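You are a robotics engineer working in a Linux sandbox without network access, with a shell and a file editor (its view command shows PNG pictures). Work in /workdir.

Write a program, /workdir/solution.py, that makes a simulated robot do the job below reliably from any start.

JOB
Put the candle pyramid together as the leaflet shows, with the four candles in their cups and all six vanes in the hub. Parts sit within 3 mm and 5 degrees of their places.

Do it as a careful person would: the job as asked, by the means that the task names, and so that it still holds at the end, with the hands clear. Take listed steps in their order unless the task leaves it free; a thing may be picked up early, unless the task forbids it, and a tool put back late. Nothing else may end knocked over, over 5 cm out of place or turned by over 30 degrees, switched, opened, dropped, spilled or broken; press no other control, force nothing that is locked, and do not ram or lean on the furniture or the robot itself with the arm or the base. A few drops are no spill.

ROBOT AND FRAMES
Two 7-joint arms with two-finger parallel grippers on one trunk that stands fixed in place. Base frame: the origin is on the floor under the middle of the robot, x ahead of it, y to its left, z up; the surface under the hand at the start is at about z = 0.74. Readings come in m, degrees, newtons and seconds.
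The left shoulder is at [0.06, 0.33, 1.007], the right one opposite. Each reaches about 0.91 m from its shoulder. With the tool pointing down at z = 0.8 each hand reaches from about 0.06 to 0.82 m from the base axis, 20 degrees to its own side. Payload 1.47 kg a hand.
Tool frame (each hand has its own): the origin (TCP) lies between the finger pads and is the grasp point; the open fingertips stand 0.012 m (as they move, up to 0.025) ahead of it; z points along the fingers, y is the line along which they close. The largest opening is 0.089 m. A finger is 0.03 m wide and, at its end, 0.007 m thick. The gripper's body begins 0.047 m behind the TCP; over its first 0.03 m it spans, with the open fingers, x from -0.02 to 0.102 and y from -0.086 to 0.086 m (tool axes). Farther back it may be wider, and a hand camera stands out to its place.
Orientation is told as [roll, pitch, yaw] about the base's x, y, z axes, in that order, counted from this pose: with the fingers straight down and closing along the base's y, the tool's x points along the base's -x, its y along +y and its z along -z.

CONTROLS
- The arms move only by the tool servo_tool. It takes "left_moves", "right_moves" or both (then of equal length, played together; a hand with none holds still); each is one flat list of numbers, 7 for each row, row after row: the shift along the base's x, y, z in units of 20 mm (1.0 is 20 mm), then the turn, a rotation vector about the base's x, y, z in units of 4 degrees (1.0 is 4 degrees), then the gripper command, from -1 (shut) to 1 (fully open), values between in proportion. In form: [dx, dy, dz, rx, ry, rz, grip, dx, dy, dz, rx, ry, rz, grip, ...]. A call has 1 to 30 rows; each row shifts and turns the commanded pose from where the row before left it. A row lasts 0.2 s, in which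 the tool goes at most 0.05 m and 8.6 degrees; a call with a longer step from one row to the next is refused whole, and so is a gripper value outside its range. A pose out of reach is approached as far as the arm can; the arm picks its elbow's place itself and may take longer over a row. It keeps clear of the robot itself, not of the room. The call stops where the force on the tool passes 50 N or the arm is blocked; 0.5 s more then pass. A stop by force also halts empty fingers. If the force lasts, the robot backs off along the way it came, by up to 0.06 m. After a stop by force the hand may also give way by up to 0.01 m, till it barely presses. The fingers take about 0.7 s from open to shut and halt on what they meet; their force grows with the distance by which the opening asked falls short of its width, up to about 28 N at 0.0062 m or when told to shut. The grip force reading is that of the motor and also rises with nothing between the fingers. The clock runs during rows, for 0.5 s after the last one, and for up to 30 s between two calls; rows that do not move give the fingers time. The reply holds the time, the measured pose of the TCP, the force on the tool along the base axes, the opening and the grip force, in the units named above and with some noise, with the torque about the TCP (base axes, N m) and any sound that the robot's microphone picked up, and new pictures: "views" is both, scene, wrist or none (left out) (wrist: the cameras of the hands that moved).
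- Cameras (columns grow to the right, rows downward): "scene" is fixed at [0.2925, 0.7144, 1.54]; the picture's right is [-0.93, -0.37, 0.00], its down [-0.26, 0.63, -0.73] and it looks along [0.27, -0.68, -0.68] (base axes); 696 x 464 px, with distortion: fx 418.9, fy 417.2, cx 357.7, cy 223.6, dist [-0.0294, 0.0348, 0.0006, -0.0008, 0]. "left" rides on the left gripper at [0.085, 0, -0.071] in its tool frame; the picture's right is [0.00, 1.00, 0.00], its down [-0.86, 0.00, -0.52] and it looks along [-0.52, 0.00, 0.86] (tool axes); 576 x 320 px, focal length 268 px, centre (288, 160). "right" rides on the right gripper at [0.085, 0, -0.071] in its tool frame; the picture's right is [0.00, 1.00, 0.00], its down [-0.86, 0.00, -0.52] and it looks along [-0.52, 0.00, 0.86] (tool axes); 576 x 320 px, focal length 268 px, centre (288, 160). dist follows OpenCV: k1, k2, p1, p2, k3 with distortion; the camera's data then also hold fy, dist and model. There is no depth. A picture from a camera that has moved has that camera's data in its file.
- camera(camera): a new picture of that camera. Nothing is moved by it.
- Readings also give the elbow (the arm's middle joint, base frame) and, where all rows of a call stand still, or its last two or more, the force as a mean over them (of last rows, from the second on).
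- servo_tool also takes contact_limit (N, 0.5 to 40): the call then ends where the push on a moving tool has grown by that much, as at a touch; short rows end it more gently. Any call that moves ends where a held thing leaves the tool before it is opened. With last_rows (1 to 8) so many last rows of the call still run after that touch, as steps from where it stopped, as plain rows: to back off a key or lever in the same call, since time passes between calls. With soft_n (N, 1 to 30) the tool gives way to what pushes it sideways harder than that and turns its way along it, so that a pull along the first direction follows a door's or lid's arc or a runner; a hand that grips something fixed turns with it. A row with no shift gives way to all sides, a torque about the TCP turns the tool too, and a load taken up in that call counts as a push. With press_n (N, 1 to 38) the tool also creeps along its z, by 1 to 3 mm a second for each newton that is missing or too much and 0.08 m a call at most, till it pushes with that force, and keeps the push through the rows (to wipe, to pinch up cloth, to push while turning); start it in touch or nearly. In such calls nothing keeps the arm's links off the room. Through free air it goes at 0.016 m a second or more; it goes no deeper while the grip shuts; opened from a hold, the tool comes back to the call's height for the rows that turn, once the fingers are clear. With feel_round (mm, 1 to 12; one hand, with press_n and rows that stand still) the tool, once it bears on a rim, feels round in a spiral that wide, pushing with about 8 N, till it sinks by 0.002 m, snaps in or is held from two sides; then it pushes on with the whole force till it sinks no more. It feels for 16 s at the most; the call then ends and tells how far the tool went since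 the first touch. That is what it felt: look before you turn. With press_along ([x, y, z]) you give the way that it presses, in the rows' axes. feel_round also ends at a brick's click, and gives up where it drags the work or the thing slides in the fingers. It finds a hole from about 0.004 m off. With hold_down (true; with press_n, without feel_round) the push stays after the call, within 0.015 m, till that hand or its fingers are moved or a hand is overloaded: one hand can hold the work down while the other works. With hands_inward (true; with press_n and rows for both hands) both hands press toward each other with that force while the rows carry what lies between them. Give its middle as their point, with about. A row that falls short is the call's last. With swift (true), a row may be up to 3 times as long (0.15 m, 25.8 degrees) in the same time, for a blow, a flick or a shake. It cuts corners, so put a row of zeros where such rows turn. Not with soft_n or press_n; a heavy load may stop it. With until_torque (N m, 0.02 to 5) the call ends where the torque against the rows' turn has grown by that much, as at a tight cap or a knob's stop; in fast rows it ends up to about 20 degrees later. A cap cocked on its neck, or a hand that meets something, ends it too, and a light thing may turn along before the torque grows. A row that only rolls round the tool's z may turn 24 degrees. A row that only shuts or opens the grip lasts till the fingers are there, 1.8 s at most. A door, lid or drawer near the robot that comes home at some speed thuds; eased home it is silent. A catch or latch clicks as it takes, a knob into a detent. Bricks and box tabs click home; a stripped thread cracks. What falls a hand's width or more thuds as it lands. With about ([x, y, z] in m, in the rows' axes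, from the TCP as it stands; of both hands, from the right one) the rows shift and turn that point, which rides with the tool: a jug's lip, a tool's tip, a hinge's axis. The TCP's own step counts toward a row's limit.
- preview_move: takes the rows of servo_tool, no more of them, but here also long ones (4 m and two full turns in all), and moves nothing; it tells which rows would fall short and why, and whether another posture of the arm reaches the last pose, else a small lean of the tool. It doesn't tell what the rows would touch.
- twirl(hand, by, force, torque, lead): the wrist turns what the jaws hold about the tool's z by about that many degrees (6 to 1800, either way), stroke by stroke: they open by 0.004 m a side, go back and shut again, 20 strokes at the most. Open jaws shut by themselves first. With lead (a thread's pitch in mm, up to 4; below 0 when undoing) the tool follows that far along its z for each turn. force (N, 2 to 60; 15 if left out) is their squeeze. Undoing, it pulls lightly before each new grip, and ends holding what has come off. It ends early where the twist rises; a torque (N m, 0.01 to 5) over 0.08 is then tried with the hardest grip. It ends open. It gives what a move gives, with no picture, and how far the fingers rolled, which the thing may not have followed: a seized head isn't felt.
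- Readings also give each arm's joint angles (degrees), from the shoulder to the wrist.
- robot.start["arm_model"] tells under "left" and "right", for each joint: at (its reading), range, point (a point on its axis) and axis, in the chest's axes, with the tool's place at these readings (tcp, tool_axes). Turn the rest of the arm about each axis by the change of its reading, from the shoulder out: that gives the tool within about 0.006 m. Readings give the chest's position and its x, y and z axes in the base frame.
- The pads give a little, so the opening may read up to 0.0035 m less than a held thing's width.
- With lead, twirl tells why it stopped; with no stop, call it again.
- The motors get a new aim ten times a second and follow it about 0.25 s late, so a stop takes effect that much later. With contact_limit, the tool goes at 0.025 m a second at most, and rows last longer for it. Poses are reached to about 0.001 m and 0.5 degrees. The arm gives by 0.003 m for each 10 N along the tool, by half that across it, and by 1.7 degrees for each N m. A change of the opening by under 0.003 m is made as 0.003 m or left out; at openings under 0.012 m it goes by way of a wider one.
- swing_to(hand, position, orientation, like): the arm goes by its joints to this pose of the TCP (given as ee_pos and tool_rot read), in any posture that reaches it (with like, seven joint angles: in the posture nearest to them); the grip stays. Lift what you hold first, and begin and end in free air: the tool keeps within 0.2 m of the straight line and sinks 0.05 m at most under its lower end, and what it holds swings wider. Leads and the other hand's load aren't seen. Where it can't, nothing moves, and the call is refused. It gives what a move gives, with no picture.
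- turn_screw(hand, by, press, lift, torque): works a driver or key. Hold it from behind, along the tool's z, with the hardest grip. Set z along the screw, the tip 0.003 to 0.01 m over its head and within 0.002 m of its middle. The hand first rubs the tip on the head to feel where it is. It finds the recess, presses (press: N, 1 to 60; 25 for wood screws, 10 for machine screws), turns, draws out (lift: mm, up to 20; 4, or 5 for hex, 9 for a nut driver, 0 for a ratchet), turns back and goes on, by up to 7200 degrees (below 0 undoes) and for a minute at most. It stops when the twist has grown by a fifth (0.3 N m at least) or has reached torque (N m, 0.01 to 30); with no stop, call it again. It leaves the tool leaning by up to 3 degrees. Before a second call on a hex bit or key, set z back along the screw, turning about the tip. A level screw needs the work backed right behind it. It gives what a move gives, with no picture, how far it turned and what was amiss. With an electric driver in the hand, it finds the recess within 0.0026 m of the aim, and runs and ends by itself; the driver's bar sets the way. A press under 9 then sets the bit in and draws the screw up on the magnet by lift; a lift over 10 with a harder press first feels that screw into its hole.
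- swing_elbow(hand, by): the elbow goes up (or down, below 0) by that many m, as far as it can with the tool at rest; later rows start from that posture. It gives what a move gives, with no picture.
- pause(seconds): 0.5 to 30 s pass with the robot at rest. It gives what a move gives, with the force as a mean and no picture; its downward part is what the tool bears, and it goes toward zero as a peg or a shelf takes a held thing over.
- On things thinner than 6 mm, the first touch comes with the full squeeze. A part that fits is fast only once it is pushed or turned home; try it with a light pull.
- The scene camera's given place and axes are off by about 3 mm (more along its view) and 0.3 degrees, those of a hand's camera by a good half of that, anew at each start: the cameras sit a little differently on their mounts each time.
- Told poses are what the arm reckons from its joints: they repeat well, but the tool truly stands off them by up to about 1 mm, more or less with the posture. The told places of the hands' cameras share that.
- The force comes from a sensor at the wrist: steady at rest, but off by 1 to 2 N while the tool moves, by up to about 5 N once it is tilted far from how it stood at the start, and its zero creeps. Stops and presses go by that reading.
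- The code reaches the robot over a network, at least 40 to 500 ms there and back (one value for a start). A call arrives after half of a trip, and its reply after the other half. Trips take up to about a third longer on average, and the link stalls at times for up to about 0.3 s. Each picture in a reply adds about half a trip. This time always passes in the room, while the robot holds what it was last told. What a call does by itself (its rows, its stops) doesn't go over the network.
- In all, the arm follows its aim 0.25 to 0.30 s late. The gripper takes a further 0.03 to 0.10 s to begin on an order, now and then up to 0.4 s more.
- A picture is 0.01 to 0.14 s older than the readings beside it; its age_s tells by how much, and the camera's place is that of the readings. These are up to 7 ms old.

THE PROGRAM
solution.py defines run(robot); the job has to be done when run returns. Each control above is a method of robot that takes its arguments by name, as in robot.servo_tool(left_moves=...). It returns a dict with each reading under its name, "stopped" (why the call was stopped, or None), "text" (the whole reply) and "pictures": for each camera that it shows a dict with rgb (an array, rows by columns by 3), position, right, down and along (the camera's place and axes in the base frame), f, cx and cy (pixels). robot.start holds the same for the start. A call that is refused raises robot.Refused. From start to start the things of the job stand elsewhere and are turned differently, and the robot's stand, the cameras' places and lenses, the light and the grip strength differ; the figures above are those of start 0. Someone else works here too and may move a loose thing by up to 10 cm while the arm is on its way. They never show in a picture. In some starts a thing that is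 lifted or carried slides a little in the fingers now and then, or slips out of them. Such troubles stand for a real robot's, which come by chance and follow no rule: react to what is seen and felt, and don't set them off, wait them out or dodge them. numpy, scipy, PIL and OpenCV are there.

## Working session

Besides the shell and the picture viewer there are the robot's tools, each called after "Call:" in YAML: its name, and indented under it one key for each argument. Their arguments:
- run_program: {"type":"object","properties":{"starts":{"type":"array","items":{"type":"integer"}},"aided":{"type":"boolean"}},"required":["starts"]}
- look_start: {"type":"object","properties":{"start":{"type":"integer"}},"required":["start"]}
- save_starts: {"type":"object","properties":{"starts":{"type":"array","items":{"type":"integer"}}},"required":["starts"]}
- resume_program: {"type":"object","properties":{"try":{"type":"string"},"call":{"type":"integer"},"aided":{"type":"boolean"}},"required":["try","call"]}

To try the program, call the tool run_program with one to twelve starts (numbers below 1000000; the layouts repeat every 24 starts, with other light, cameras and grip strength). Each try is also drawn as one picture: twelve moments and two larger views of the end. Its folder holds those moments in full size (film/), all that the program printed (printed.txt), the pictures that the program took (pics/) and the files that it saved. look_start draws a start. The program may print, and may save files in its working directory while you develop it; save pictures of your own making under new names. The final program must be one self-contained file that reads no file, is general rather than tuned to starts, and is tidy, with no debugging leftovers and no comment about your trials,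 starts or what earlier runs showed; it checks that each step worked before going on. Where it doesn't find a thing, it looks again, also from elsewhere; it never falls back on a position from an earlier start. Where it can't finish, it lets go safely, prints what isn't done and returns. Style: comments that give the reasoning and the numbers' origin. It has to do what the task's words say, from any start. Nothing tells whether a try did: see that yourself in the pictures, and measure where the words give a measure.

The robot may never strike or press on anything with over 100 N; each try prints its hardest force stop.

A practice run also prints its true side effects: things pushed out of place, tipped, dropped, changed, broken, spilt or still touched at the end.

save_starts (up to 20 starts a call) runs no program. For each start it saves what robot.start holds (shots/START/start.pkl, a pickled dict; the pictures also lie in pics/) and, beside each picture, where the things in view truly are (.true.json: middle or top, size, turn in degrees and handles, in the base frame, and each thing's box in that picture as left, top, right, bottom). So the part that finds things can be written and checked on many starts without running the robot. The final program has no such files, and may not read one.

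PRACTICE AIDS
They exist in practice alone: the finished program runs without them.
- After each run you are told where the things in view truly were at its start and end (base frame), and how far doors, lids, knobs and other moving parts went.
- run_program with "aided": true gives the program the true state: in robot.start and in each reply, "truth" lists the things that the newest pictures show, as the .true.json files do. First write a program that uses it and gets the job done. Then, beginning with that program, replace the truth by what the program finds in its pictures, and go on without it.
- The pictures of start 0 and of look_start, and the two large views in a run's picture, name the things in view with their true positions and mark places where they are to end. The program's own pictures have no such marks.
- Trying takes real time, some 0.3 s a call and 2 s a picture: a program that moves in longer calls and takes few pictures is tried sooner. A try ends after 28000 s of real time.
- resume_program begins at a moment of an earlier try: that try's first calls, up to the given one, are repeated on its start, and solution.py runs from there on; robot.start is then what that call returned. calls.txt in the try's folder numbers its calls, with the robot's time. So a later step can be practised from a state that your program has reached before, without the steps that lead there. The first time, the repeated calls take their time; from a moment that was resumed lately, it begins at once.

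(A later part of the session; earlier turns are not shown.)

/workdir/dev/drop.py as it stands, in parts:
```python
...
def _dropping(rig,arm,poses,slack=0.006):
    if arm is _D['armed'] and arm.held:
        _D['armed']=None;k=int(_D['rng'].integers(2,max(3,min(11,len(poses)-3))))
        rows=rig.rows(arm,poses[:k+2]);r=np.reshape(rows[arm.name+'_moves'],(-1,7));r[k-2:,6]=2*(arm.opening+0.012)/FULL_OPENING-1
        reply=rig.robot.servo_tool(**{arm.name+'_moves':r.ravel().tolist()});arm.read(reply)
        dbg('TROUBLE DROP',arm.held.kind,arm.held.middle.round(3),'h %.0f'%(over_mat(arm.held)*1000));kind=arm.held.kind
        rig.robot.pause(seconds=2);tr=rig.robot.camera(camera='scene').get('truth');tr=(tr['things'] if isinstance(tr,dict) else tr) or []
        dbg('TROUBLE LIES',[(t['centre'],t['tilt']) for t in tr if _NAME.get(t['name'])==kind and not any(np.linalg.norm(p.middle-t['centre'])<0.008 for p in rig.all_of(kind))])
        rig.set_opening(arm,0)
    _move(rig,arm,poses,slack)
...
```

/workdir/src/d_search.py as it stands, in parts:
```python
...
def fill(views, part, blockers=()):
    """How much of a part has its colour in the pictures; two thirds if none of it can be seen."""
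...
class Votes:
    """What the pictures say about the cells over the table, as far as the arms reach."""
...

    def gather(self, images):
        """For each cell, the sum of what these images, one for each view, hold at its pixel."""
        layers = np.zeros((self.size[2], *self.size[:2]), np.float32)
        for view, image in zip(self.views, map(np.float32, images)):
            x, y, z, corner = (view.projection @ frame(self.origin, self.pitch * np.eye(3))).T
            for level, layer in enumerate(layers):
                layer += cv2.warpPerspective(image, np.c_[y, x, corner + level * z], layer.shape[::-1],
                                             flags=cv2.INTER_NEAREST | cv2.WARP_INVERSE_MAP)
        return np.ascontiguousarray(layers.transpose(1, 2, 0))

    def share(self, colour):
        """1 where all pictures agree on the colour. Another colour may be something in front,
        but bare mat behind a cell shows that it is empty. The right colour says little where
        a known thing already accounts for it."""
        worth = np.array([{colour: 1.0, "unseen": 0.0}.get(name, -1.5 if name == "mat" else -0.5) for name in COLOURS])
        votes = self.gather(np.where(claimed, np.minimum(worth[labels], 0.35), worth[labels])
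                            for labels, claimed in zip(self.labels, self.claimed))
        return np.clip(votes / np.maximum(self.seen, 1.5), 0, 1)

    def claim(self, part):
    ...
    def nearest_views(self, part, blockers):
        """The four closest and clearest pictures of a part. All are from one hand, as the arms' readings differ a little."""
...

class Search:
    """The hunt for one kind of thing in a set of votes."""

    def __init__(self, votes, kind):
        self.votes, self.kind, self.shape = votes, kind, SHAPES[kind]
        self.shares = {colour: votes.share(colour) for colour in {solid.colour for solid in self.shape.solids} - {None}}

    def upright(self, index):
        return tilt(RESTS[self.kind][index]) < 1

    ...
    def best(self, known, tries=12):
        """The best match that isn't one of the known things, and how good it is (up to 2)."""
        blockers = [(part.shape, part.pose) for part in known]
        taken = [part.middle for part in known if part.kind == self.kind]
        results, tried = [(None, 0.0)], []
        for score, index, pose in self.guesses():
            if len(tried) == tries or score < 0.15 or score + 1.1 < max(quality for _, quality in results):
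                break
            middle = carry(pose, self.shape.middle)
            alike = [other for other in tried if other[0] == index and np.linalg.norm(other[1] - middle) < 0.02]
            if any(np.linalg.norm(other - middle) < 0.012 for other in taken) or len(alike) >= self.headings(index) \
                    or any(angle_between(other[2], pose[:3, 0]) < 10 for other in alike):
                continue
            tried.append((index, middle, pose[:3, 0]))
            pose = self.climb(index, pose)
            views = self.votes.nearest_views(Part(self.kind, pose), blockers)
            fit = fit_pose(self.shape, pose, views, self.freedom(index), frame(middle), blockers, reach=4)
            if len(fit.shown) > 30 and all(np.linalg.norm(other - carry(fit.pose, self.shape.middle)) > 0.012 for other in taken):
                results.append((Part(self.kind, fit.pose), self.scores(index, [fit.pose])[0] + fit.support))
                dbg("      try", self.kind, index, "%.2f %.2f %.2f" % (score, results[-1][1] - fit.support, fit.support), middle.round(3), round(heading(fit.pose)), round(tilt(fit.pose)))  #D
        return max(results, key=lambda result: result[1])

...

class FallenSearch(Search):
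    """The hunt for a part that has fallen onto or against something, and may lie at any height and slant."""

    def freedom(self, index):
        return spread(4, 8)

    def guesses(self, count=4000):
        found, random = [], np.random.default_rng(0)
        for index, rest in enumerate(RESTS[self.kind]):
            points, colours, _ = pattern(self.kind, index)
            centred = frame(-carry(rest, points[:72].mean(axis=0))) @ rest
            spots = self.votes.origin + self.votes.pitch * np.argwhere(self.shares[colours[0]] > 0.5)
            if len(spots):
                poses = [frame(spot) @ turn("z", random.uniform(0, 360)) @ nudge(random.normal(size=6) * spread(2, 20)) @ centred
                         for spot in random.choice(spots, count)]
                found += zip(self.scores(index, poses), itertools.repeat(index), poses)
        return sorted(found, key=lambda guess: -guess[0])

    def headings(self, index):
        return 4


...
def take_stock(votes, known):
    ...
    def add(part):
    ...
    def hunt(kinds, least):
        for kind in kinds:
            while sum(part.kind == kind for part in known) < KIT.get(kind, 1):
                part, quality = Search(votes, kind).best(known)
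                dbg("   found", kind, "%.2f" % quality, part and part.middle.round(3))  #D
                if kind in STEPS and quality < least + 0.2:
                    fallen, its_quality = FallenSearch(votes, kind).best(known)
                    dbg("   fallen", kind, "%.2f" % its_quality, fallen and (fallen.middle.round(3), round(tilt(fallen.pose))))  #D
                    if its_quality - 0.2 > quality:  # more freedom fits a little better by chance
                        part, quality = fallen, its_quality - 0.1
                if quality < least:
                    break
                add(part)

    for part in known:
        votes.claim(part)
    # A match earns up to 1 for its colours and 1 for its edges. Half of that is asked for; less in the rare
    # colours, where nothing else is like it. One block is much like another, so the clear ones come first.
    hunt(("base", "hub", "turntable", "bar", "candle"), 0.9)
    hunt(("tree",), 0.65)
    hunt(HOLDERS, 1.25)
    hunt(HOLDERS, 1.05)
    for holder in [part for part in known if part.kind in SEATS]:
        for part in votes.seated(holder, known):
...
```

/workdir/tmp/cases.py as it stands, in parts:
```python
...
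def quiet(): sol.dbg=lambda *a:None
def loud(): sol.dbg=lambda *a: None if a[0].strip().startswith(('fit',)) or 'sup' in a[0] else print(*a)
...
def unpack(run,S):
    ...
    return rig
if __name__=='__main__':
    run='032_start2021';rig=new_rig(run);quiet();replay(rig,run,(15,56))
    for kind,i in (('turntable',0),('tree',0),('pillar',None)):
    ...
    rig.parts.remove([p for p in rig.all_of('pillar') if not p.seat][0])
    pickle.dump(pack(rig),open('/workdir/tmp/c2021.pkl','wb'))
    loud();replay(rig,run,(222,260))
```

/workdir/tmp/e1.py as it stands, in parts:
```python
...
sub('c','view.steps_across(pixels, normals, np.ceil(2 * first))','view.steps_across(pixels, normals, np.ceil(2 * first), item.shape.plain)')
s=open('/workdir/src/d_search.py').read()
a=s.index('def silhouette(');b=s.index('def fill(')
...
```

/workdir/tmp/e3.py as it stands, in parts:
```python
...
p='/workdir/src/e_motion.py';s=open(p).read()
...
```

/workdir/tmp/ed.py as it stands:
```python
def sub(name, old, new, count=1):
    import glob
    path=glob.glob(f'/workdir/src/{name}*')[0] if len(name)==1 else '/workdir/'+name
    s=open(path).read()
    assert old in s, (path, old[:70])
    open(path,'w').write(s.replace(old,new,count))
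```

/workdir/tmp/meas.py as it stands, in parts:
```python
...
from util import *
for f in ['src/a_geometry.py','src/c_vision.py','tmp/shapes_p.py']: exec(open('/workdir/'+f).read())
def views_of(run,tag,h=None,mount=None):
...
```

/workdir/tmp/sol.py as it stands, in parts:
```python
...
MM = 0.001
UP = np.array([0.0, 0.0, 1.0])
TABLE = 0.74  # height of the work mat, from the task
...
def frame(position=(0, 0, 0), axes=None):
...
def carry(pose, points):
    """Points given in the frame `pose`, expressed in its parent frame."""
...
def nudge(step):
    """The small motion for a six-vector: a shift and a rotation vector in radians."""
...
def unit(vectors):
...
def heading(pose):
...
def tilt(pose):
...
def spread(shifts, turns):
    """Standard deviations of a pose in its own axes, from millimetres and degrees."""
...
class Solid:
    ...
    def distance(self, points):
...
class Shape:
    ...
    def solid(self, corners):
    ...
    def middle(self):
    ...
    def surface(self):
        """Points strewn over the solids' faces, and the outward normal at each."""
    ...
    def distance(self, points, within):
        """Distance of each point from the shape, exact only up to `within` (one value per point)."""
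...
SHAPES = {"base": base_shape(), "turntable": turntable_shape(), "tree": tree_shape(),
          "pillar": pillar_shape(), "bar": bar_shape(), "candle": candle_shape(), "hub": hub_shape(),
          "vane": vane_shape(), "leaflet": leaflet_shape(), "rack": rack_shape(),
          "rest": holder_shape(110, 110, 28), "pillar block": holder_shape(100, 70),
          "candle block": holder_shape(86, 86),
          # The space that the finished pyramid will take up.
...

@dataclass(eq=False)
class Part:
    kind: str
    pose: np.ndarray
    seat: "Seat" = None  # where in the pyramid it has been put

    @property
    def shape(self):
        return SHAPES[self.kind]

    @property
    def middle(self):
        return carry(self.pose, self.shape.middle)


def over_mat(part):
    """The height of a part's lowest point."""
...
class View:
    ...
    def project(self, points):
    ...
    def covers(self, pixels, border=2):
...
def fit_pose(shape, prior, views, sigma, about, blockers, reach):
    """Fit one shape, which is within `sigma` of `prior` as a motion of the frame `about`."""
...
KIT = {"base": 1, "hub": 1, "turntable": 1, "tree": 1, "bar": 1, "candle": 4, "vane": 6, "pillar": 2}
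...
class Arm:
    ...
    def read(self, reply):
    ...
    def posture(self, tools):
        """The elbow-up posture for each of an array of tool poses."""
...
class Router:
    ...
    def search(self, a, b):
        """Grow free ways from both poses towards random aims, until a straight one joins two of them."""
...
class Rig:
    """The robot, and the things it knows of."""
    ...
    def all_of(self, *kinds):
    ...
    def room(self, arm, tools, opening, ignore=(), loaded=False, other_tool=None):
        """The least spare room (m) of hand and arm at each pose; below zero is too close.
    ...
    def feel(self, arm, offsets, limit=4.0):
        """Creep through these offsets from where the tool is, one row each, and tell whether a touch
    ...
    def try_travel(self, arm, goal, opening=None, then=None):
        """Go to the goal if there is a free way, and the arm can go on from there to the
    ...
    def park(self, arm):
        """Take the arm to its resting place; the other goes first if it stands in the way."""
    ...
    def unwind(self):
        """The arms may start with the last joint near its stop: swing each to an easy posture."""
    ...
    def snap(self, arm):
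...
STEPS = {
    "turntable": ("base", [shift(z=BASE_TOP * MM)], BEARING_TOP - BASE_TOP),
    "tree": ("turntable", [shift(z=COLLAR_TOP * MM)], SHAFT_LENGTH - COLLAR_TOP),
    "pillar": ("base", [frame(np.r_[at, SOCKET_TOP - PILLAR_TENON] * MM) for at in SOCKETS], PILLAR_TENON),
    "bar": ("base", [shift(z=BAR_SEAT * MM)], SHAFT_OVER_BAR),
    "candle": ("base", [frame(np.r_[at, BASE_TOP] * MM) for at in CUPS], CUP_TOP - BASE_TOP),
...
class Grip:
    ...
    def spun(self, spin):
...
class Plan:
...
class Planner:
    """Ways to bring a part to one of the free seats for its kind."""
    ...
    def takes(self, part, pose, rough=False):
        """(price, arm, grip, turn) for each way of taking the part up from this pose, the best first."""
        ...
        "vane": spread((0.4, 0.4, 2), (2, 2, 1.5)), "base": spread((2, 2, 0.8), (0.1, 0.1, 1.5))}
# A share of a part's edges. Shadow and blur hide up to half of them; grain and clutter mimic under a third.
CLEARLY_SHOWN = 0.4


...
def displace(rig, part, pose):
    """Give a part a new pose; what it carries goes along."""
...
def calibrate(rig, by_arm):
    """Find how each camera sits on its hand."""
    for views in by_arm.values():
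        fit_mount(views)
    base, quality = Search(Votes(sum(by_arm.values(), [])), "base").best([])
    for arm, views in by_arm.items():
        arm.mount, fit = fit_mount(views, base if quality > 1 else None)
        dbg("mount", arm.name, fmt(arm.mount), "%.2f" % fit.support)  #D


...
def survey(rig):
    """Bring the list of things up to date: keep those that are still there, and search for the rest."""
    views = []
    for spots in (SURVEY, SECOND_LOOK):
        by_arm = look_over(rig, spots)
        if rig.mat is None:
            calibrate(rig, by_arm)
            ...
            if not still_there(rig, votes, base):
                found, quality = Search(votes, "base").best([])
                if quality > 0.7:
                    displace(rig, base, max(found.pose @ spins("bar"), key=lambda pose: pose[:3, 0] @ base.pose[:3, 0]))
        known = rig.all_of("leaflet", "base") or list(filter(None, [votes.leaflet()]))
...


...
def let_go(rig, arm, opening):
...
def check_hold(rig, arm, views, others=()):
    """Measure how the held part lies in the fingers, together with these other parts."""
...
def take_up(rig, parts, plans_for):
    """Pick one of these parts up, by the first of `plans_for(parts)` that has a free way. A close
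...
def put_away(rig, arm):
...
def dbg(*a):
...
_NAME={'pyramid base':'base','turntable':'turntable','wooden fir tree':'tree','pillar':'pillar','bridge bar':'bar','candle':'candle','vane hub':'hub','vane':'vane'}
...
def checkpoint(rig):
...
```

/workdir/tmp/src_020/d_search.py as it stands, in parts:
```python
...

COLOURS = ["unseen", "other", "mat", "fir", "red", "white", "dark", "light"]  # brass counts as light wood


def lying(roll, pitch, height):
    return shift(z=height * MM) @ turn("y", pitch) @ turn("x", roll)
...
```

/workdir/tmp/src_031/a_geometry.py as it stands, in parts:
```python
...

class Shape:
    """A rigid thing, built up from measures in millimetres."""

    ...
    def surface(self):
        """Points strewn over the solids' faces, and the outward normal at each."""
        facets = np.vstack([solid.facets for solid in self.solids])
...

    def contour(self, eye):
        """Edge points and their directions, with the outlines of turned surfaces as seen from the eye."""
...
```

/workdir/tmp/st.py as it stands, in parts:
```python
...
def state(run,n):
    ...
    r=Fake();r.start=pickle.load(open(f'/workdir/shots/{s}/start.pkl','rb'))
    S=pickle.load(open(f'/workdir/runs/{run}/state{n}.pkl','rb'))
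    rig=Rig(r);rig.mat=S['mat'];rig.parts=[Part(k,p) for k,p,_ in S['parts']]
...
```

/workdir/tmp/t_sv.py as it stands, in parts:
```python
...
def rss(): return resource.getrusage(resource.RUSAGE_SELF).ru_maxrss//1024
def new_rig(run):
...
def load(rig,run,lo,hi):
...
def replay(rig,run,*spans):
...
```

```bash
cd /workdir && python3 - <<'EOF'
import sys,re; sys.path.insert(0,'tmp')
from ed import sub
s=open('src/d_search.py').read()
a=s.index('class FallenSearch'); b=s.index('KIT = {')
s=s[:a]+'''class FallenSearch:
    """The hunt for a part that has fallen onto or against something, and may lie at any height and slant.
    Random poses are bred to cover its colour where no known thing accounts for that; its edges then decide."""

    def __init__(self, votes, kind):
        self.votes, self.kind, self.shape = votes, kind, SHAPES[kind]
        colour = self.shape.solids[0].colour
        self.worths = [cv2.GaussianBlur(worth, (0, 0), 1) for worth in votes.worths(colour, 0)]
        points, normals = self.shape.surface
        own = np.any([solid.distance(points) < 0.1 * MM for solid in self.shape.solids if solid.colour == colour], axis=0)
        chosen = np.flatnonzero(own & (self.shape.distance(points + MM * normals, np.full(len(points), MM)) > 0))[:100]
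        self.centre = points[chosen].mean(axis=0)
        self.points, self.normals = points[chosen] - self.centre, normals[chosen]

    def scores(self, places, turns):
        """The worth of the pixels that the part covers, for each place of its centre and turn about it."""
        axes = turns.as_matrix().transpose(0, 2, 1)
        points, normals, total = self.points @ axes + places[:, None], self.normals @ axes, np.zeros(len(places))
        for view, worth in zip(self.votes.views, self.worths):
            shown = view.covers(view.project(places))
            values = ndimage.map_coordinates(worth, view.project(points[shown]).transpose(2, 0, 1)[::-1], order=1)
            facing = np.abs(np.einsum("nkd,nd->nk", normals[shown], unit(places[shown] - view.eye)))
            total[shown] += np.mean(facing * np.where(points[shown, :, 2] > TABLE - 0.002, values, -1.5), axis=1)
        return total

    def guesses(self, count=3000):
        """Poses, the best first. They start where the colour has the most votes, up to the pyramid's top."""
        random = np.random.default_rng(len(self.votes.views))
        tally = self.votes.gather(self.worths, levels=72)
        cells = np.argwhere(tally >= 0.5 * tally.max())
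        places = self.votes.origin + self.votes.pitch * random.choice(cells, count)
        turns, scores = Rotation.random(count, random_state=random), np.full(count, -np.inf)
        for size in np.geomspace(1, 0.1, 200):
            steps = random.normal(size=(len(places), 6)) * spread(6, 25) * size * (random.random((len(places), 6)) < 0.5)
            new_places, new_turns = places + steps[:, :3], turns * Rotation.from_rotvec(steps[:, 3:])
            new_scores = self.scores(new_places, new_turns)
            better = np.arange(len(places)) + len(places) * (new_scores > scores)
            scores = np.r_[scores, new_scores]
            kept = better[np.argsort(-scores[better])[:max(40, int(0.9 * len(places)))]]
            places, turns, scores = np.r_[places, new_places][kept], Rotation.concatenate([turns, new_turns])[kept], scores[kept]
        return [frame(place, axes) @ frame(-self.centre) for place, axes in zip(places, turns.as_matrix())]

    def best(self, known, tries=4):
        """The best match that isn't one of the known things. Colours hardly tell which way round it lies."""
        blockers = [(part.shape, part.pose) for part in known]
        taken = [part.middle for part in known if part.kind == self.kind]
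        main = self.shape.solids[0].corners
        flips = [frame(main.mean(axis=0)) @ nudge(np.r_[0, 0, 0, np.pi * axis]) @ frame(-main.mean(axis=0))
                 for axis in (0 * UP, *np.linalg.svd(main - main.mean(axis=0))[2])]
        distinct, matches = [], [Match()]
        for pose in self.guesses():
            if all(cdist(carry(pose, main), carry(other, main)).min(axis=1).max() > 0.008 for other in distinct):
                distinct.append(pose)
        for pose in (pose @ flip for pose in distinct[:tries] for flip in flips):
            views = self.votes.nearest_views(Part(self.kind, pose), blockers)
            fit = fit_pose(self.shape, pose, views, spread(4, 8), frame(carry(pose, self.centre)), blockers, reach=6)
            part = Part(self.kind, fit.pose)
            dbg("      fallen", self.kind, "%.2f %.2f" % (fill(views, part, blockers), fit.support), len(fit.shown), part.middle.round(3), round(heading(fit.pose)), round(tilt(fit.pose)))  #D
            if len(fit.shown) > 30 and all(np.linalg.norm(other - part.middle) > 0.012 for other in taken):
                matches.append(Match(part, fit.support))
        return max(matches, key=lambda match: match.edges)


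'''+s[b:]
open('src/d_search.py','w').write(s)
sub('d','''    def gather(self, images):
        """For each cell, the sum of what these images, one for each view, hold at its pixel."""
        layers = np.zeros((self.size[2], *self.size[:2]), np.float32)''','''    def gather(self, images, levels=size[2]):
        """For each cell, the sum of what these images, one for each view, hold at its pixel."""
        layers = np.zeros((levels, *self.size[:2]), np.float32)''')
sub('d','''    def share(self, colour):
        """1 where all pictures agree on the colour. Another colour may be something in front,
        but bare mat behind a cell shows that it is empty. The right colour says little where
        a known thing already accounts for it."""
        worth = np.array([{colour: 1.0, "unseen": 0.0}.get(name, -1.5 if name == "mat" else -0.5) for name in COLOURS])
        votes = self.gather(np.where(claimed, np.minimum(worth[labels], 0.35), worth[labels])
                            for labels, claimed in zip(self.labels, self.claimed))
        return np.clip(votes / np.maximum(self.seen, 1.5), 0, 1)
''','''    def worths(self, colour, if_claimed):
        """Each pixel's vote for this colour. Another colour may be something in front, but bare mat behind a
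        cell shows that it is empty. The right colour says little where a known thing already accounts for it."""
        worth = np.float32([{colour: 1.0, "unseen": 0.0}.get(name, -1.5 if name == "mat" else -0.5) for name in COLOURS])
        return (np.where(claimed, np.minimum(worth[labels], if_claimed), worth[labels])
                for labels, claimed in zip(self.labels, self.claimed))

    def share(self, colour):
        """1 where all pictures agree on the colour."""
        return np.clip(self.gather(self.worths(colour, 0.35)) / np.maximum(self.seen, 1.5), 0, 1)
''')
sub('d','''class Search:
''','''@dataclass
class Match:
    """A thing as it was found, and how well the pictures show its edges and its colours there (up to 1 each)."""
    part: Part = None
    edges: float = 0.0
    colours: float = 0.0

    @property
    def quality(self):
        return self.edges + self.colours


class Search:
''')
sub('d','''one of the known things, and how good it is (up to 2)."""''','''one of the known things."""''')
sub('d','results, tried = [(None, 0.0)], []','matches, tried = [Match()], []')
sub('d','max(quality for _, quality in results)','max(match.quality for match in matches)')
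sub('d','results.append((Part(self.kind, fit.pose), self.scores(index, [fit.pose])[0] + fit.support))','matches.append(Match(Part(self.kind, fit.pose), fit.support, self.scores(index, [fit.pose])[0]))')
sub('d','results[-1][1] - fit.support','matches[-1].colours')
sub('d','return max(results, key=lambda result: result[1])','return max(matches, key=lambda match: match.quality)')
s=open('src/d_search.py').read()
a=s.index('                part, quality = Search(votes, kind)'); b=s.index('    for part in known:\n        votes.claim')
s=s[:a]+'''                match = Search(votes, kind).best(known)
                dbg("   found", kind, "%.2f edges %.2f" % (match.quality, match.edges), match.part and match.part.middle.round(3))  #D
                fallen = FallenSearch(votes, kind).best(known) if kind in STEPS and match.quality < least + 0.2 else Match()
                if fallen.part: dbg("   FALLEN", kind, "%.2f" % fallen.edges, fallen.part.middle.round(3), round(tilt(fallen.part.pose)))  #D
                if fallen.edges > max(match.edges, CLEARLY_SHOWN) + 0.1:  # more freedom fits a little better by chance
                    add(fallen.part)
                elif match.quality > least:
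                    add(match.part)
                else:
                    break

'''+s[b:]
open('src/d_search.py','w').write(s)
sub('g','''# A share of a part's edges. Shadow and blur hide up to half of them; grain and clutter mimic under a third.
CLEARLY_SHOWN = 0.4
''','')
sub('c','''# brass counts as light wood
''','''# brass counts as light wood
# A share of a part's edges. Shadow and blur hide up to half of them; grain and clutter mimic under a third.
CLEARLY_SHOWN = 0.4
''')
sub('g','''    base, quality = Search(Votes(sum(by_arm.values(), [])), "base").best([])''','''    base = Search(Votes(sum(by_arm.values(), [])), "base").best([])''')
sub('g','base if quality > 1 else None','base.part if base.quality > 1 else None')
sub('g','''                found, quality = Search(votes, "base").best([])
                if quality > 0.7:
                    displace(rig, base, max(found.pose @''','''                found = Search(votes, "base").best([])
                if found.quality > 0.7:
                    displace(rig, base, max(found.part.pose @''')
EOF
python3 build.py; cat > tmp/t_f.py <<'EOF'
from cases import *
def span(run,n):
    t=pickle.load(open(f'/workdir/runs/{run}/state{n}.pkl','rb'))['t']
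    calls=[l.split() for l in open(f'/workdir/runs/{run}/calls.txt') if l[0].isdigit()]
    k=sum(c[3]=='camera' and float(c[1])<=t+0.05 for c in calls)
    nums=sorted(int(f.split('/')[-1].split('_')[0]) for f in glob.glob(f'/workdir/runs/{run}/pics/*.png'));nums=[x for x in nums if x]
    return nums[k],nums[k+11]
if __name__=='__main__':
  loud()
  for run,n in (('031_start54',26),('031_start48',17)):
    t=time.process_time();rig=state(run,n);print(span(run,n));replay(rig,run,span(run,n));print('cpu',time.process_time()-t,rss())
  run='032_start2021';replay(unpack(run,pickle.load(open('/workdir/tmp/c2021.pkl','rb'))),run,(222,260))
EOF
python3 tmp/t_f.py | grep -v "seat\|try"
```

```text
(1119, 1162)
      guess hub [0.8, -1.9, -0.9, -0.1, -0.1, 0.0] [0.6, 0.52, 0.6, 0.6, 0.53]
   found vane 0.89 edges 0.33 [0.781 0.203 0.76 ]
      fallen vane 1.00 0.27 1123 [0.755 0.191 0.774] -167 79
      fallen vane 0.86 0.28 1063 [0.76  0.181 0.785] -164 105
      fallen vane 0.33 0.20 1070 [0.711 0.17  0.814] 12 134
      fallen vane 0.38 0.20 1077 [0.705 0.173 0.8  ] 16 45
      fallen vane 1.00 0.29 1000 [0.77  0.197 0.768] -166 78
      fallen vane 0.86 0.28 996 [0.776 0.187 0.774] -163 106
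      fallen vane 0.38 0.20 1064 [0.719 0.167 0.807] 21 136
      fallen vane 0.40 0.20 1049 [0.71  0.172 0.797] 21 47
      fallen vane 1.00 0.27 1111 [0.755 0.189 0.771] -164 82
      fallen vane 0.84 0.31 1021 [0.762 0.18  0.78 ] -161 99
      fallen vane 0.38 0.19 1106 [0.716 0.167 0.805] 21 143
      fallen vane 0.39 0.20 1095 [0.707 0.169 0.791] 26 34
      fallen vane 1.00 0.24 1083 [0.761 0.195 0.775] -169 78
      fallen vane 0.85 0.28 1041 [0.761 0.183 0.786] -165 100
      fallen vane 0.40 0.22 1084 [0.721 0.179 0.819] 17 136
      fallen vane 0.40 0.21 1071 [0.709 0.18  0.809] 13 46
   FALLEN vane 0.31 [0.762 0.18  0.78 ] 99
   (wants another look)
cpu 8.220182254000001 202
(699, 736)
      guess hub [-2.1, -0.3, -0.7, -0.1, 0.2, -0.1] [0.86, 0.87, 0.48, 0.48, 0.47, 0.4, 0.49, 0.49, 0.49, 0.86]
   found vane 0.72 edges 0.44 [0.706 0.057 0.745]
      fallen vane 1.00 0.26 1552 [0.712 0.074 0.782] 168 99
      fallen vane 0.88 0.21 1542 [0.713 0.092 0.781] 170 86
      fallen vane 0.38 0.17 1395 [0.659 0.095 0.817] -12 42
      fallen vane 0.41 0.19 1331 [0.669 0.089 0.827] -10 136
      fallen vane 0.99 0.28 1570 [0.708 0.078 0.776] 163 106
      fallen vane 0.89 0.29 1561 [0.71  0.098 0.775] 160 72
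      fallen vane 0.43 0.19 1427 [0.659 0.105 0.801] -17 39
      fallen vane 0.38 0.18 1435 [0.664 0.098 0.815] -15 140
      fallen vane 0.99 0.27 1575 [0.709 0.082 0.772] 157 106
      fallen vane 0.88 0.25 1567 [0.712 0.098 0.768] 159 77
      fallen vane 0.37 0.18 1414 [0.652 0.112 0.799] -22 43
      fallen vane 0.35 0.18 1414 [0.658 0.103 0.81 ] -22 138
      fallen vane 0.97 0.24 1500 [0.706 0.091 0.766] 150 116
      fallen vane 0.88 0.21 1526 [0.711 0.105 0.764] 152 74
      fallen vane 0.41 0.20 1387 [0.66  0.13  0.782] -36 21
      fallen vane 0.37 0.18 1473 [0.663 0.124 0.791] -30 160
   FALLEN vane 0.29 [0.71  0.098 0.775] 72
   (wants another look)
cpu 6.0927786600000005 206
   found pillar 0.41 edges 0.26 [0.643 0.109 0.819]
      fallen pillar 0.99 0.70 870 [0.64  0.108 0.851] -13 12
      fallen pillar 0.99 0.70 872 [0.64  0.108 0.851] 167 12
      fallen pillar 0.99 0.70 872 [0.64  0.108 0.851] 167 168
      fallen pillar 0.99 0.70 870 [0.64  0.108 0.851] -13 168
      fallen pillar 0.99 0.70 873 [0.64  0.108 0.851] -174 12
      fallen pillar 0.99 0.69 873 [0.64  0.108 0.851] 6 12
      fallen pillar 0.99 0.69 873 [0.64  0.108 0.851] 6 168
      fallen pillar 1.00 0.70 873 [0.64  0.108 0.851] -174 168
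      fallen pillar 1.00 0.60 719 [0.639 0.108 0.857] 58 12
      fallen pillar 1.00 0.59 721 [0.639 0.108 0.858] -122 12
      fallen pillar 1.00 0.59 721 [0.639 0.108 0.858] -122 168
      fallen pillar 1.00 0.60 719 [0.639 0.108 0.857] 58 168
      fallen pillar 0.99 0.55 803 [0.642 0.109 0.839] 154 12
      fallen pillar 0.99 0.54 805 [0.642 0.109 0.84 ] -26 12
      fallen pillar 0.98 0.54 805 [0.642 0.109 0.839] -26 168
      fallen pillar 0.98 0.56 803 [0.642 0.109 0.839] 154 168
   FALLEN pillar 0.70 [0.64  0.108 0.851] 168
```

```bash
cd /workdir && python3 - <<'EOF'
import sys,re; sys.path.insert(0,'tmp')
from ed import sub
sub('a','''class Shape:
''','''def strewn(solids, count, power=1.0):
    """Points on the solids' faces, and the outward normal at each. A power under 1 favours the small faces."""
    facets = np.vstack([solid.facets for solid in solids])
    areas = np.linalg.norm(np.cross(facets[:, 1] - facets[:, 0], facets[:, 2] - facets[:, 0]), axis=1)
    random = np.random.default_rng(0)
    chosen = random.choice(len(facets), count, p=areas ** power / np.sum(areas ** power))
    points = np.einsum("nk,nkd->nd", random.dirichlet([1, 1, 1], count), facets[chosen])
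    return points, np.vstack([solid.facet_normals for solid in solids])[chosen]


class Shape:
''')
s=open('src/a_geometry.py').read()
a=s.index('        """Points strewn over the solids'); b=s.index('    def contour')
s=s[:a]+'        return strewn(self.solids, 3000, 0.7)\n\n'+s[b:]
open('src/a_geometry.py','w').write(s)
s=open('src/d_search.py').read()
a=s.index('        points, normals = self.shape.surface\n        own'); b=s.index('    def scores(self, places')
s=s[:a]+'''        points, normals = strewn([solid for solid in self.shape.solids if solid.colour == colour], 150)
        outer = self.shape.distance(points + MM * normals, np.full(len(points), MM)) > 0
        self.centre = points[outer].mean(axis=0)
        self.points, self.normals = points[outer] - self.centre, normals[outer]

'''+s[b:]
open('src/d_search.py','w').write(s)
EOF
python3 build.py; python3 tmp/t_f.py | grep -v "seat\|try\|fallen pil"
```

```text
(1119, 1162)
      guess hub [0.8, -1.9, -0.9, -0.1, -0.1, 0.0] [0.6, 0.52, 0.6, 0.6, 0.53]
   found vane 0.89 edges 0.33 [0.781 0.203 0.76 ]
      fallen vane 0.98 0.76 1146 [0.775 0.201 0.766] 30 145
      fallen vane 1.00 0.77 993 [0.776 0.192 0.753] 30 34
      fallen vane 0.97 0.46 288 [0.822 0.224 0.73 ] -161 42
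      fallen vane 0.79 0.30 325 [0.829 0.224 0.739] -155 159
      fallen vane 1.00 0.77 994 [0.776 0.192 0.753] 30 34
      fallen vane 0.98 0.76 1146 [0.775 0.201 0.766] 30 145
      fallen vane 0.91 0.38 292 [0.837 0.221 0.748] -163 177
      fallen vane 0.92 0.39 294 [0.836 0.221 0.734] -164 4
      fallen vane 0.98 0.76 1147 [0.775 0.201 0.766] 30 145
      fallen vane 1.00 0.77 992 [0.776 0.192 0.753] 30 34
      fallen vane 0.85 0.37 305 [0.831 0.218 0.733] -170 16
      fallen vane 0.85 0.37 305 [0.834 0.216 0.747] -170 166
      fallen vane 1.00 0.77 997 [0.776 0.192 0.753] 30 34
      fallen vane 0.98 0.76 1147 [0.775 0.201 0.766] 30 145
      fallen vane 0.93 0.57 277 [0.827 0.212 0.747] -169 144
      fallen vane 0.93 0.58 279 [0.82  0.218 0.735] -169 36
   FALLEN vane 0.77 [0.776 0.192 0.753] 34
cpu 8.711686877 220
(699, 736)
      guess hub [-2.1, -0.3, -0.7, -0.1, 0.2, -0.1] [0.86, 0.87, 0.48, 0.48, 0.47, 0.4, 0.49, 0.49, 0.49, 0.86]
   found vane 0.72 edges 0.44 [0.706 0.057 0.745]
      fallen vane 1.00 0.76 1446 [0.704 0.073 0.759] -12 50
      fallen vane 0.99 0.68 1561 [0.708 0.082 0.768] -9 134
      fallen vane 0.57 0.23 735 [0.771 0.066 0.751] 167 167
      fallen vane 0.60 0.23 735 [0.768 0.066 0.737] 167 12
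      fallen vane 0.99 0.67 1521 [0.708 0.082 0.768] -9 134
      fallen vane 1.00 0.76 1449 [0.704 0.073 0.759] -12 50
      fallen vane 0.56 0.29 653 [0.768 0.073 0.738] 178 12
      fallen vane 0.59 0.29 652 [0.769 0.07  0.753] 178 168
      fallen vane 0.99 0.45 1533 [0.712 0.082 0.775] -10 130
      fallen vane 1.00 0.65 1445 [0.704 0.073 0.761] -11 52
      fallen vane 0.55 0.27 792 [0.761 0.071 0.726] 177 35
      fallen vane 0.57 0.27 809 [0.768 0.065 0.738] 177 145
      fallen vane 1.00 0.53 1440 [0.706 0.077 0.763] -18 55
      fallen vane 1.00 0.52 1470 [0.713 0.086 0.771] -17 125
      fallen vane 0.54 0.29 687 [0.767 0.059 0.743] 158 157
      fallen vane 0.57 0.28 742 [0.76  0.059 0.729] 158 22
   FALLEN vane 0.76 [0.704 0.073 0.759] 50
cpu 6.620450089 228
   found pillar 0.41 edges 0.26 [0.643 0.109 0.819]
   FALLEN pillar 0.72 [0.64  0.108 0.851] 12
```

```bash
cd /workdir && python3 - <<'EOF'
import sys,re; sys.path.insert(0,'tmp')
from ed import sub
sub('d','distinct, matches = [], [Match()]','distinct, matches = [], [(0.0, Match())]')
sub('d','''            if len(fit.shown) > 30 and all(np.linalg.norm(other - part.middle) > 0.012 for other in taken):
                matches.append(Match(part, fit.support))
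        return max(matches, key=lambda match: match.edges)
''','''            if over_mat(part) > -0.003 and fill(views, part, blockers) > 0.7 \\
                    and all(np.linalg.norm(other - part.middle) > 0.012 for other in taken):
                # Counted are the edges that show beyond chance, so that nothing is gained by hiding in another thing.
                matches.append(((fit.support - 0.3) * len(fit.shown), Match(part, fit.support)))
        return max(matches, key=lambda pair: pair[0])[1]
''')
EOF
python3 build.py; python3 tmp/t_f.py | grep FALLEN; cat > tmp/t_neg.py <<'EOF'
from t_f import *
for run in sys.argv[1:]:
    run=run.strip('/').split('/')[-1]
    nums=sorted(int(f.split('/')[-1].split('_')[0]) for f in glob.glob(f'/workdir/runs/{run}/pics/*.png'));nums=[x for x in nums if x]
    log=[];sol.dbg=lambda *a: log.append(' '.join(map(str,a))) if 'FALLEN' in a[0] or 'found' in a[0] else None
    keep=[];ts=sol.take_stock;sol.take_stock=lambda v,k:(ts(v,k),keep.append(v))
    rig=new_rig(run);replay(rig,run,(nums[0],nums[11]));sol.take_stock=ts
    print(run,len(rig.parts),[(log[i-1],l) for i,l in enumerate(log) if 'FALLEN' in l])
    print('   true',{k:min([l.split()[4] for l in log if l.split()[:2]==['found',k]],default='') for k in STEPS})
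    quiet();out={}
    for k in STEPS:
        m=FallenSearch(keep[0],k).best(rig.parts);out[k]='%.2f'%m.edges+(' %s %.0f'%(m.part.middle.round(3),tilt(m.part.pose)) if m.edges>0.42 else '')
    print('   false',out,flush=True)
EOF
timeout 560 python3 tmp/t_neg.py runs/032_start201[3-7] > tmp/n1.txt & timeout 560 python3 tmp/t_neg.py runs/032_start201[89] runs/032_start202* > tmp/n2.txt; wait; cat tmp/n1.txt tmp/n2.txt | tr -d "'"
```

```text
   FALLEN vane 0.76 [0.775 0.201 0.766] 145
   FALLEN vane 0.76 [0.704 0.073 0.759] 50
   FALLEN pillar 0.70 [0.64  0.108 0.851] 168
032_start2013 22 []
   true {turntable: 0.85, tree: 0.66, pillar: edges, bar: 0.91, candle: 0.83, hub: 0.86, vane: 0.73}
   false {turntable: 0.00, tree: 0.00, pillar: 0.00, bar: 0.00, candle: 0.00, hub: 0.00, vane: 0.00}
032_start2014 22 []
   true {turntable: 0.84, tree: 0.66, pillar: edges, bar: 0.87, candle: 0.80, hub: 0.93, vane: 0.80}
   false {turntable: 0.00, tree: 0.00, pillar: 0.00, bar: 0.00, candle: 0.00, hub: 0.00, vane: 0.00}
032_start2015 21 []
   true {turntable: 0.81, tree: 0.51, pillar: edges, bar: 0.83, candle: 0.77, hub: 0.89, vane: 0.74}
   false {turntable: 0.39, tree: 0.00, pillar: 0.40, bar: 0.00, candle: 0.00, hub: 0.00, vane: 0.40}
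032_start2016 21 []
   true {turntable: 0.84, tree: 0.54, pillar: edges, bar: 0.88, candle: 0.81, hub: 0.92, vane: 0.80}
   false {turntable: 0.00, tree: 0.00, pillar: 0.34, bar: 0.00, candle: 0.00, hub: 0.00, vane: 0.44 [ 0.676 -0.247  0.759] 61}
032_start2017 22 []
   true {turntable: 0.84, tree: 0.67, pillar: edges, bar: 0.91, candle: 0.79, hub: 0.90, vane: 0.78}
   false {turntable: 0.32, tree: 0.00, pillar: 0.00, bar: 0.00, candle: 0.00, hub: 0.00, vane: 0.00}
032_start2018 22 []
   true {turntable: 0.82, tree: 0.60, pillar: edges, bar: 0.88, candle: 0.74, hub: 0.89, vane: 0.77}
   false {turntable: 0.36, tree: 0.00, pillar: 0.00, bar: 0.00, candle: 0.00, hub: 0.00, vane: 0.00}
032_start2019 22 []
   true {turntable: 0.80, tree: 0.57, pillar: edges, bar: 0.91, candle: 0.81, hub: 0.65, vane: 0.77}
   false {turntable: 0.38, tree: 0.00, pillar: 0.00, bar: 0.00, candle: 0.00, hub: 0.00, vane: 0.00}
032_start2020 22 []
   true {turntable: 0.82, tree: 0.55, pillar: edges, bar: 0.88, candle: 0.80, hub: 0.90, vane: 0.72}
   false {turntable: 0.00, tree: 0.00, pillar: 0.00, bar: 0.00, candle: 0.00, hub: 0.00, vane: 0.00}
032_start2021 22 []
   true {turntable: 0.73, tree: 0.55, pillar: edges, bar: 0.80, candle: 0.76, hub: 0.86, vane: 0.72}
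   false {turntable: 0.00, tree: 0.00, pillar: 0.00, bar: 0.00, candle: 0.00, hub: 0.00, vane: 0.00}
032_start2022 21 []
   true {turntable: 0.81, tree: 0.62, pillar: edges, bar: 0.86, candle: 0.78, hub: 0.91, vane: 0.77}
   false {turntable: 0.33, tree: 0.00, pillar: 0.39, bar: 0.00, candle: 0.00, hub: 0.00, vane: 0.46 [ 0.737 -0.169  0.766] 109}
```

```bash
cd /workdir && python3 - <<'EOF'
import re,glob,numpy as np,collections
R=collections.defaultdict(list)
def F(l): return np.array([float(x) for x in re.search(r'F \[([^\]]*)\]',l).group(1).split()])
for f in glob.glob('runs/027*/log.txt')+glob.glob('runs/031*/log.txt'):
    L=open(f).read().splitlines()
    for i,l in enumerate(L):
        if 'lowered:' in l:
            rows=[x for x in L[max(0,i-40):i] if ' rows ' in x]
            j=max(k for k in range(i) if ' fit ' in L[k]); base=[x for x in L[:j] if ' rows ' in x][-1]
            m=next((x for x in L[i:i+60] if 'measured' in x),None); s=next((x for x in L[i:i+200] if 'SEATED' in x),None)
            if m and s: R[s.split()[1]].append(np.r_[F(l)-F(base),F(m)-F(base),eval(m[m.index('['):m.index(']')+1])[2]])
for k,v in R.items():
    v=np.array(v);print(k,len(v),'stop z',np.percentile(v[:,2],[10,50,90,100]).round(1),'left z',np.percentile(v[:,5],[10,50,90,100]).round(1),'side',np.percentile(np.hypot(v[:,3],v[:,4]),[50,90,100]).round(1),'dz',np.percentile(v[:,6],[10,50,90]).round(1))
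EOF
grep -l "stayed" runs/*/printed.txt runs/*/log.txt 2>/dev/null | xargs grep -h -c "stayed" | wc -l;  grep "stayed" runs/*/printed.txt | cut -c1-120
```

```text
turntable 13 stop z [0.9 1.2 3.1 3.5] left z [-0.3  0.   2.5  3.5] side [0.2 0.4 0.6] dz [-0.1  0.6  0.8]
tree 16 stop z [0.6 0.8 1.3 3.2] left z [-0.3  0.   0.2  2.7] side [0.3 0.8 0.9] dz [  0.9   1.  164.8]
pillar 26 stop z [0.4 0.8 3.4 3.6] left z [-0.3  0.1  2.8  3.4] side [0.4 0.7 1.2] dz [-1.2 -0.2  0.2]
bar 15 stop z [1.1 3.  3.5 3.8] left z [0.1 2.4 3.2 3.5] side [0.2 0.5 0.6] dz [-1.6 -1.3 43.7]
candle 55 stop z [0.1 0.6 3.5 4.7] left z [-0.3  0.1  3.3  3.8] side [0.3 1.  1.7] dz [-0.9  0.5  1. ]
hub 13 stop z [1.1 1.2 3.6 3.6] left z [-0.2  0.2  3.4  3.6] side [0.1 0.4 0.8] dz [-0.6  0.1  0.5]
vane 77 stop z [0.2 0.8 3.6 4.1] left z [-0.3  0.   2.9  3.7] side [0.3 0.5 1.2] dz [0.1 0.8 1.4]
5
runs/018_start23/printed.txt:Setback: the vane hasn't stayed in its seat.
runs/020_start13/printed.txt:Setback: the candle hasn't stayed in its seat.
runs/032_start2021/printed.txt:Setback: the pillar hasn't stayed in its seat.
```

```bash
cd /workdir && python3 - <<'EOF'
import sys,re; sys.path.insert(0,'tmp')
from ed import sub
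sub('d','''                fallen = FallenSearch(votes, kind).best(known) if kind in STEPS and match.quality < least + 0.2 else Match()
''','''                # A true match mostly shows two thirds of its edges; a false one with so much freedom, under half.
                fallen = FallenSearch(votes, kind).best(known) if kind in STEPS and match.edges < 0.6 else Match()
''')
sub('d','''if fallen.edges > max(match.edges, CLEARLY_SHOWN) + 0.1:  # more freedom fits a little better by chance''','''if fallen.edges > max(match.edges + 0.1, 0.53):''')
sub('h','''        self.rig.feel(self.arm, offsets, limit)
''','''        unloaded = self.arm.force[2]
        self.rig.feel(self.arm, offsets, limit)
''')
sub('h','''        # A part that is let go under load may jump out again.
        self.rig.feel(self.arm, [UP * MM / 2, UP * MM])
''','''        # A part that is let go under load may jump out again, so the hand eases off till under 1 N is left.
        for _ in range(4):
            self.rig.feel(self.arm, [UP * 0.4 * MM, UP * 0.8 * MM])
            if self.arm.force[2] < unloaded + 1:
                break
''')
EOF
cat > dev/awk.py <<'EOF'
def truth_of(rig,kind):
    tr=rig.robot.camera(camera='scene').get('truth');tr=(tr['things'] if isinstance(tr,dict) else tr) or []
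    return [(t['centre'],t['tilt']) for t in tr if _NAME.get(t['name'])==kind and not any(np.linalg.norm(p.middle-t['centre'])<0.008 for p in rig.all_of(kind))]
def any_plans(rig):
    def plans(parts):
        part=parts[0];pl=Planner(rig,part,[]);t=pl.takes(part,part.pose)
        if not t or t[0][0]>5: t=sorted(t+pl.takes(part,part.pose,rough=True),key=lambda x:x[0])
        return [Plan(p,part,a,g.spun(s)) for p,a,g,s in t[:12]]
    return plans
def run(robot):
    rig=Rig(robot);rig.unwind();survey(rig);rng=np.random.default_rng();part=None;tries=0;drops=0
    for trial in range(14):
        checkpoint(rig)
        try:
            for a in rig.arms:
                if a.held: put_away(rig,a)
            if part is None or tries>2 or drops>=2 and tries==0 and over_mat(part)<0.001:
                kind=rng.choice(['vane']*4+['candle']*2+['pillar']*2+['bar','hub','tree']);c=rig.all_of(kind);part=c[rng.integers(len(c))];tries=drops=0
            tries+=1;kind=part.kind;others=[p for p in rig.parts if p is not part]
            arm=take_up(rig,[part],any_plans(rig)).arm;rig.failures.pop();check_hold(rig,arm,[rig.snap(arm)])
            dbg('TROUBLE TAKEN',kind,'rough'*arm.grip.rough,'try',tries);tries=0
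            if drops>=2: put_away(rig,arm);part=None;continue
            T=rig.all_of('base','base',*(('rack','hub','bar') if arm.side>0 else ('candle block','pillar block')))+rig.all_of('base');T=[t for t in T if t is not part]
            for _ in range(40):
                t=T[rng.integers(len(T))];at=carry(t.pose,t.shape.surface[0][rng.integers(3000)])
                tools=np.array([frame(np.r_[(at-part.middle)[:2],h-over_mat(part)])@arm.tool for h in (0.05,0.07,0.1,0.14)])
                ok=(rig.room(arm,tools,arm.opening+0.03,loaded=True)>0.008)&(arm.posture(tools).strain<0.9)
                if ok.any() and rig.try_travel(arm,tools[ok][0]): break
            let_go(rig,arm,arm.opening+0.025);rig.parts.remove(part);rig.park(arm);drops+=1
            dbg('TROUBLE DROP',kind,'on',t.kind,truth_of(rig,kind))
        except (Trouble,robot.Refused) as e: dbg('TROUBLE',e)
        checkpoint(rig)
        try: survey(rig)
        except Trouble as e: dbg('TROUBLE',e)
        new=[p for p in rig.all_of(kind) if p not in others];part=new[0] if new else None
        dbg('TROUBLE SEEN',[(p.middle.round(3).tolist(),round(tilt(p.pose)),round(over_mat(p)*1000)) for p in new],'lacking',[k for k in KIT if len(rig.all_of(k))<KIT[k]])
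    raise SystemExit
EOF
python3 build.py dev/awk.py
```

```text
(no output)
```

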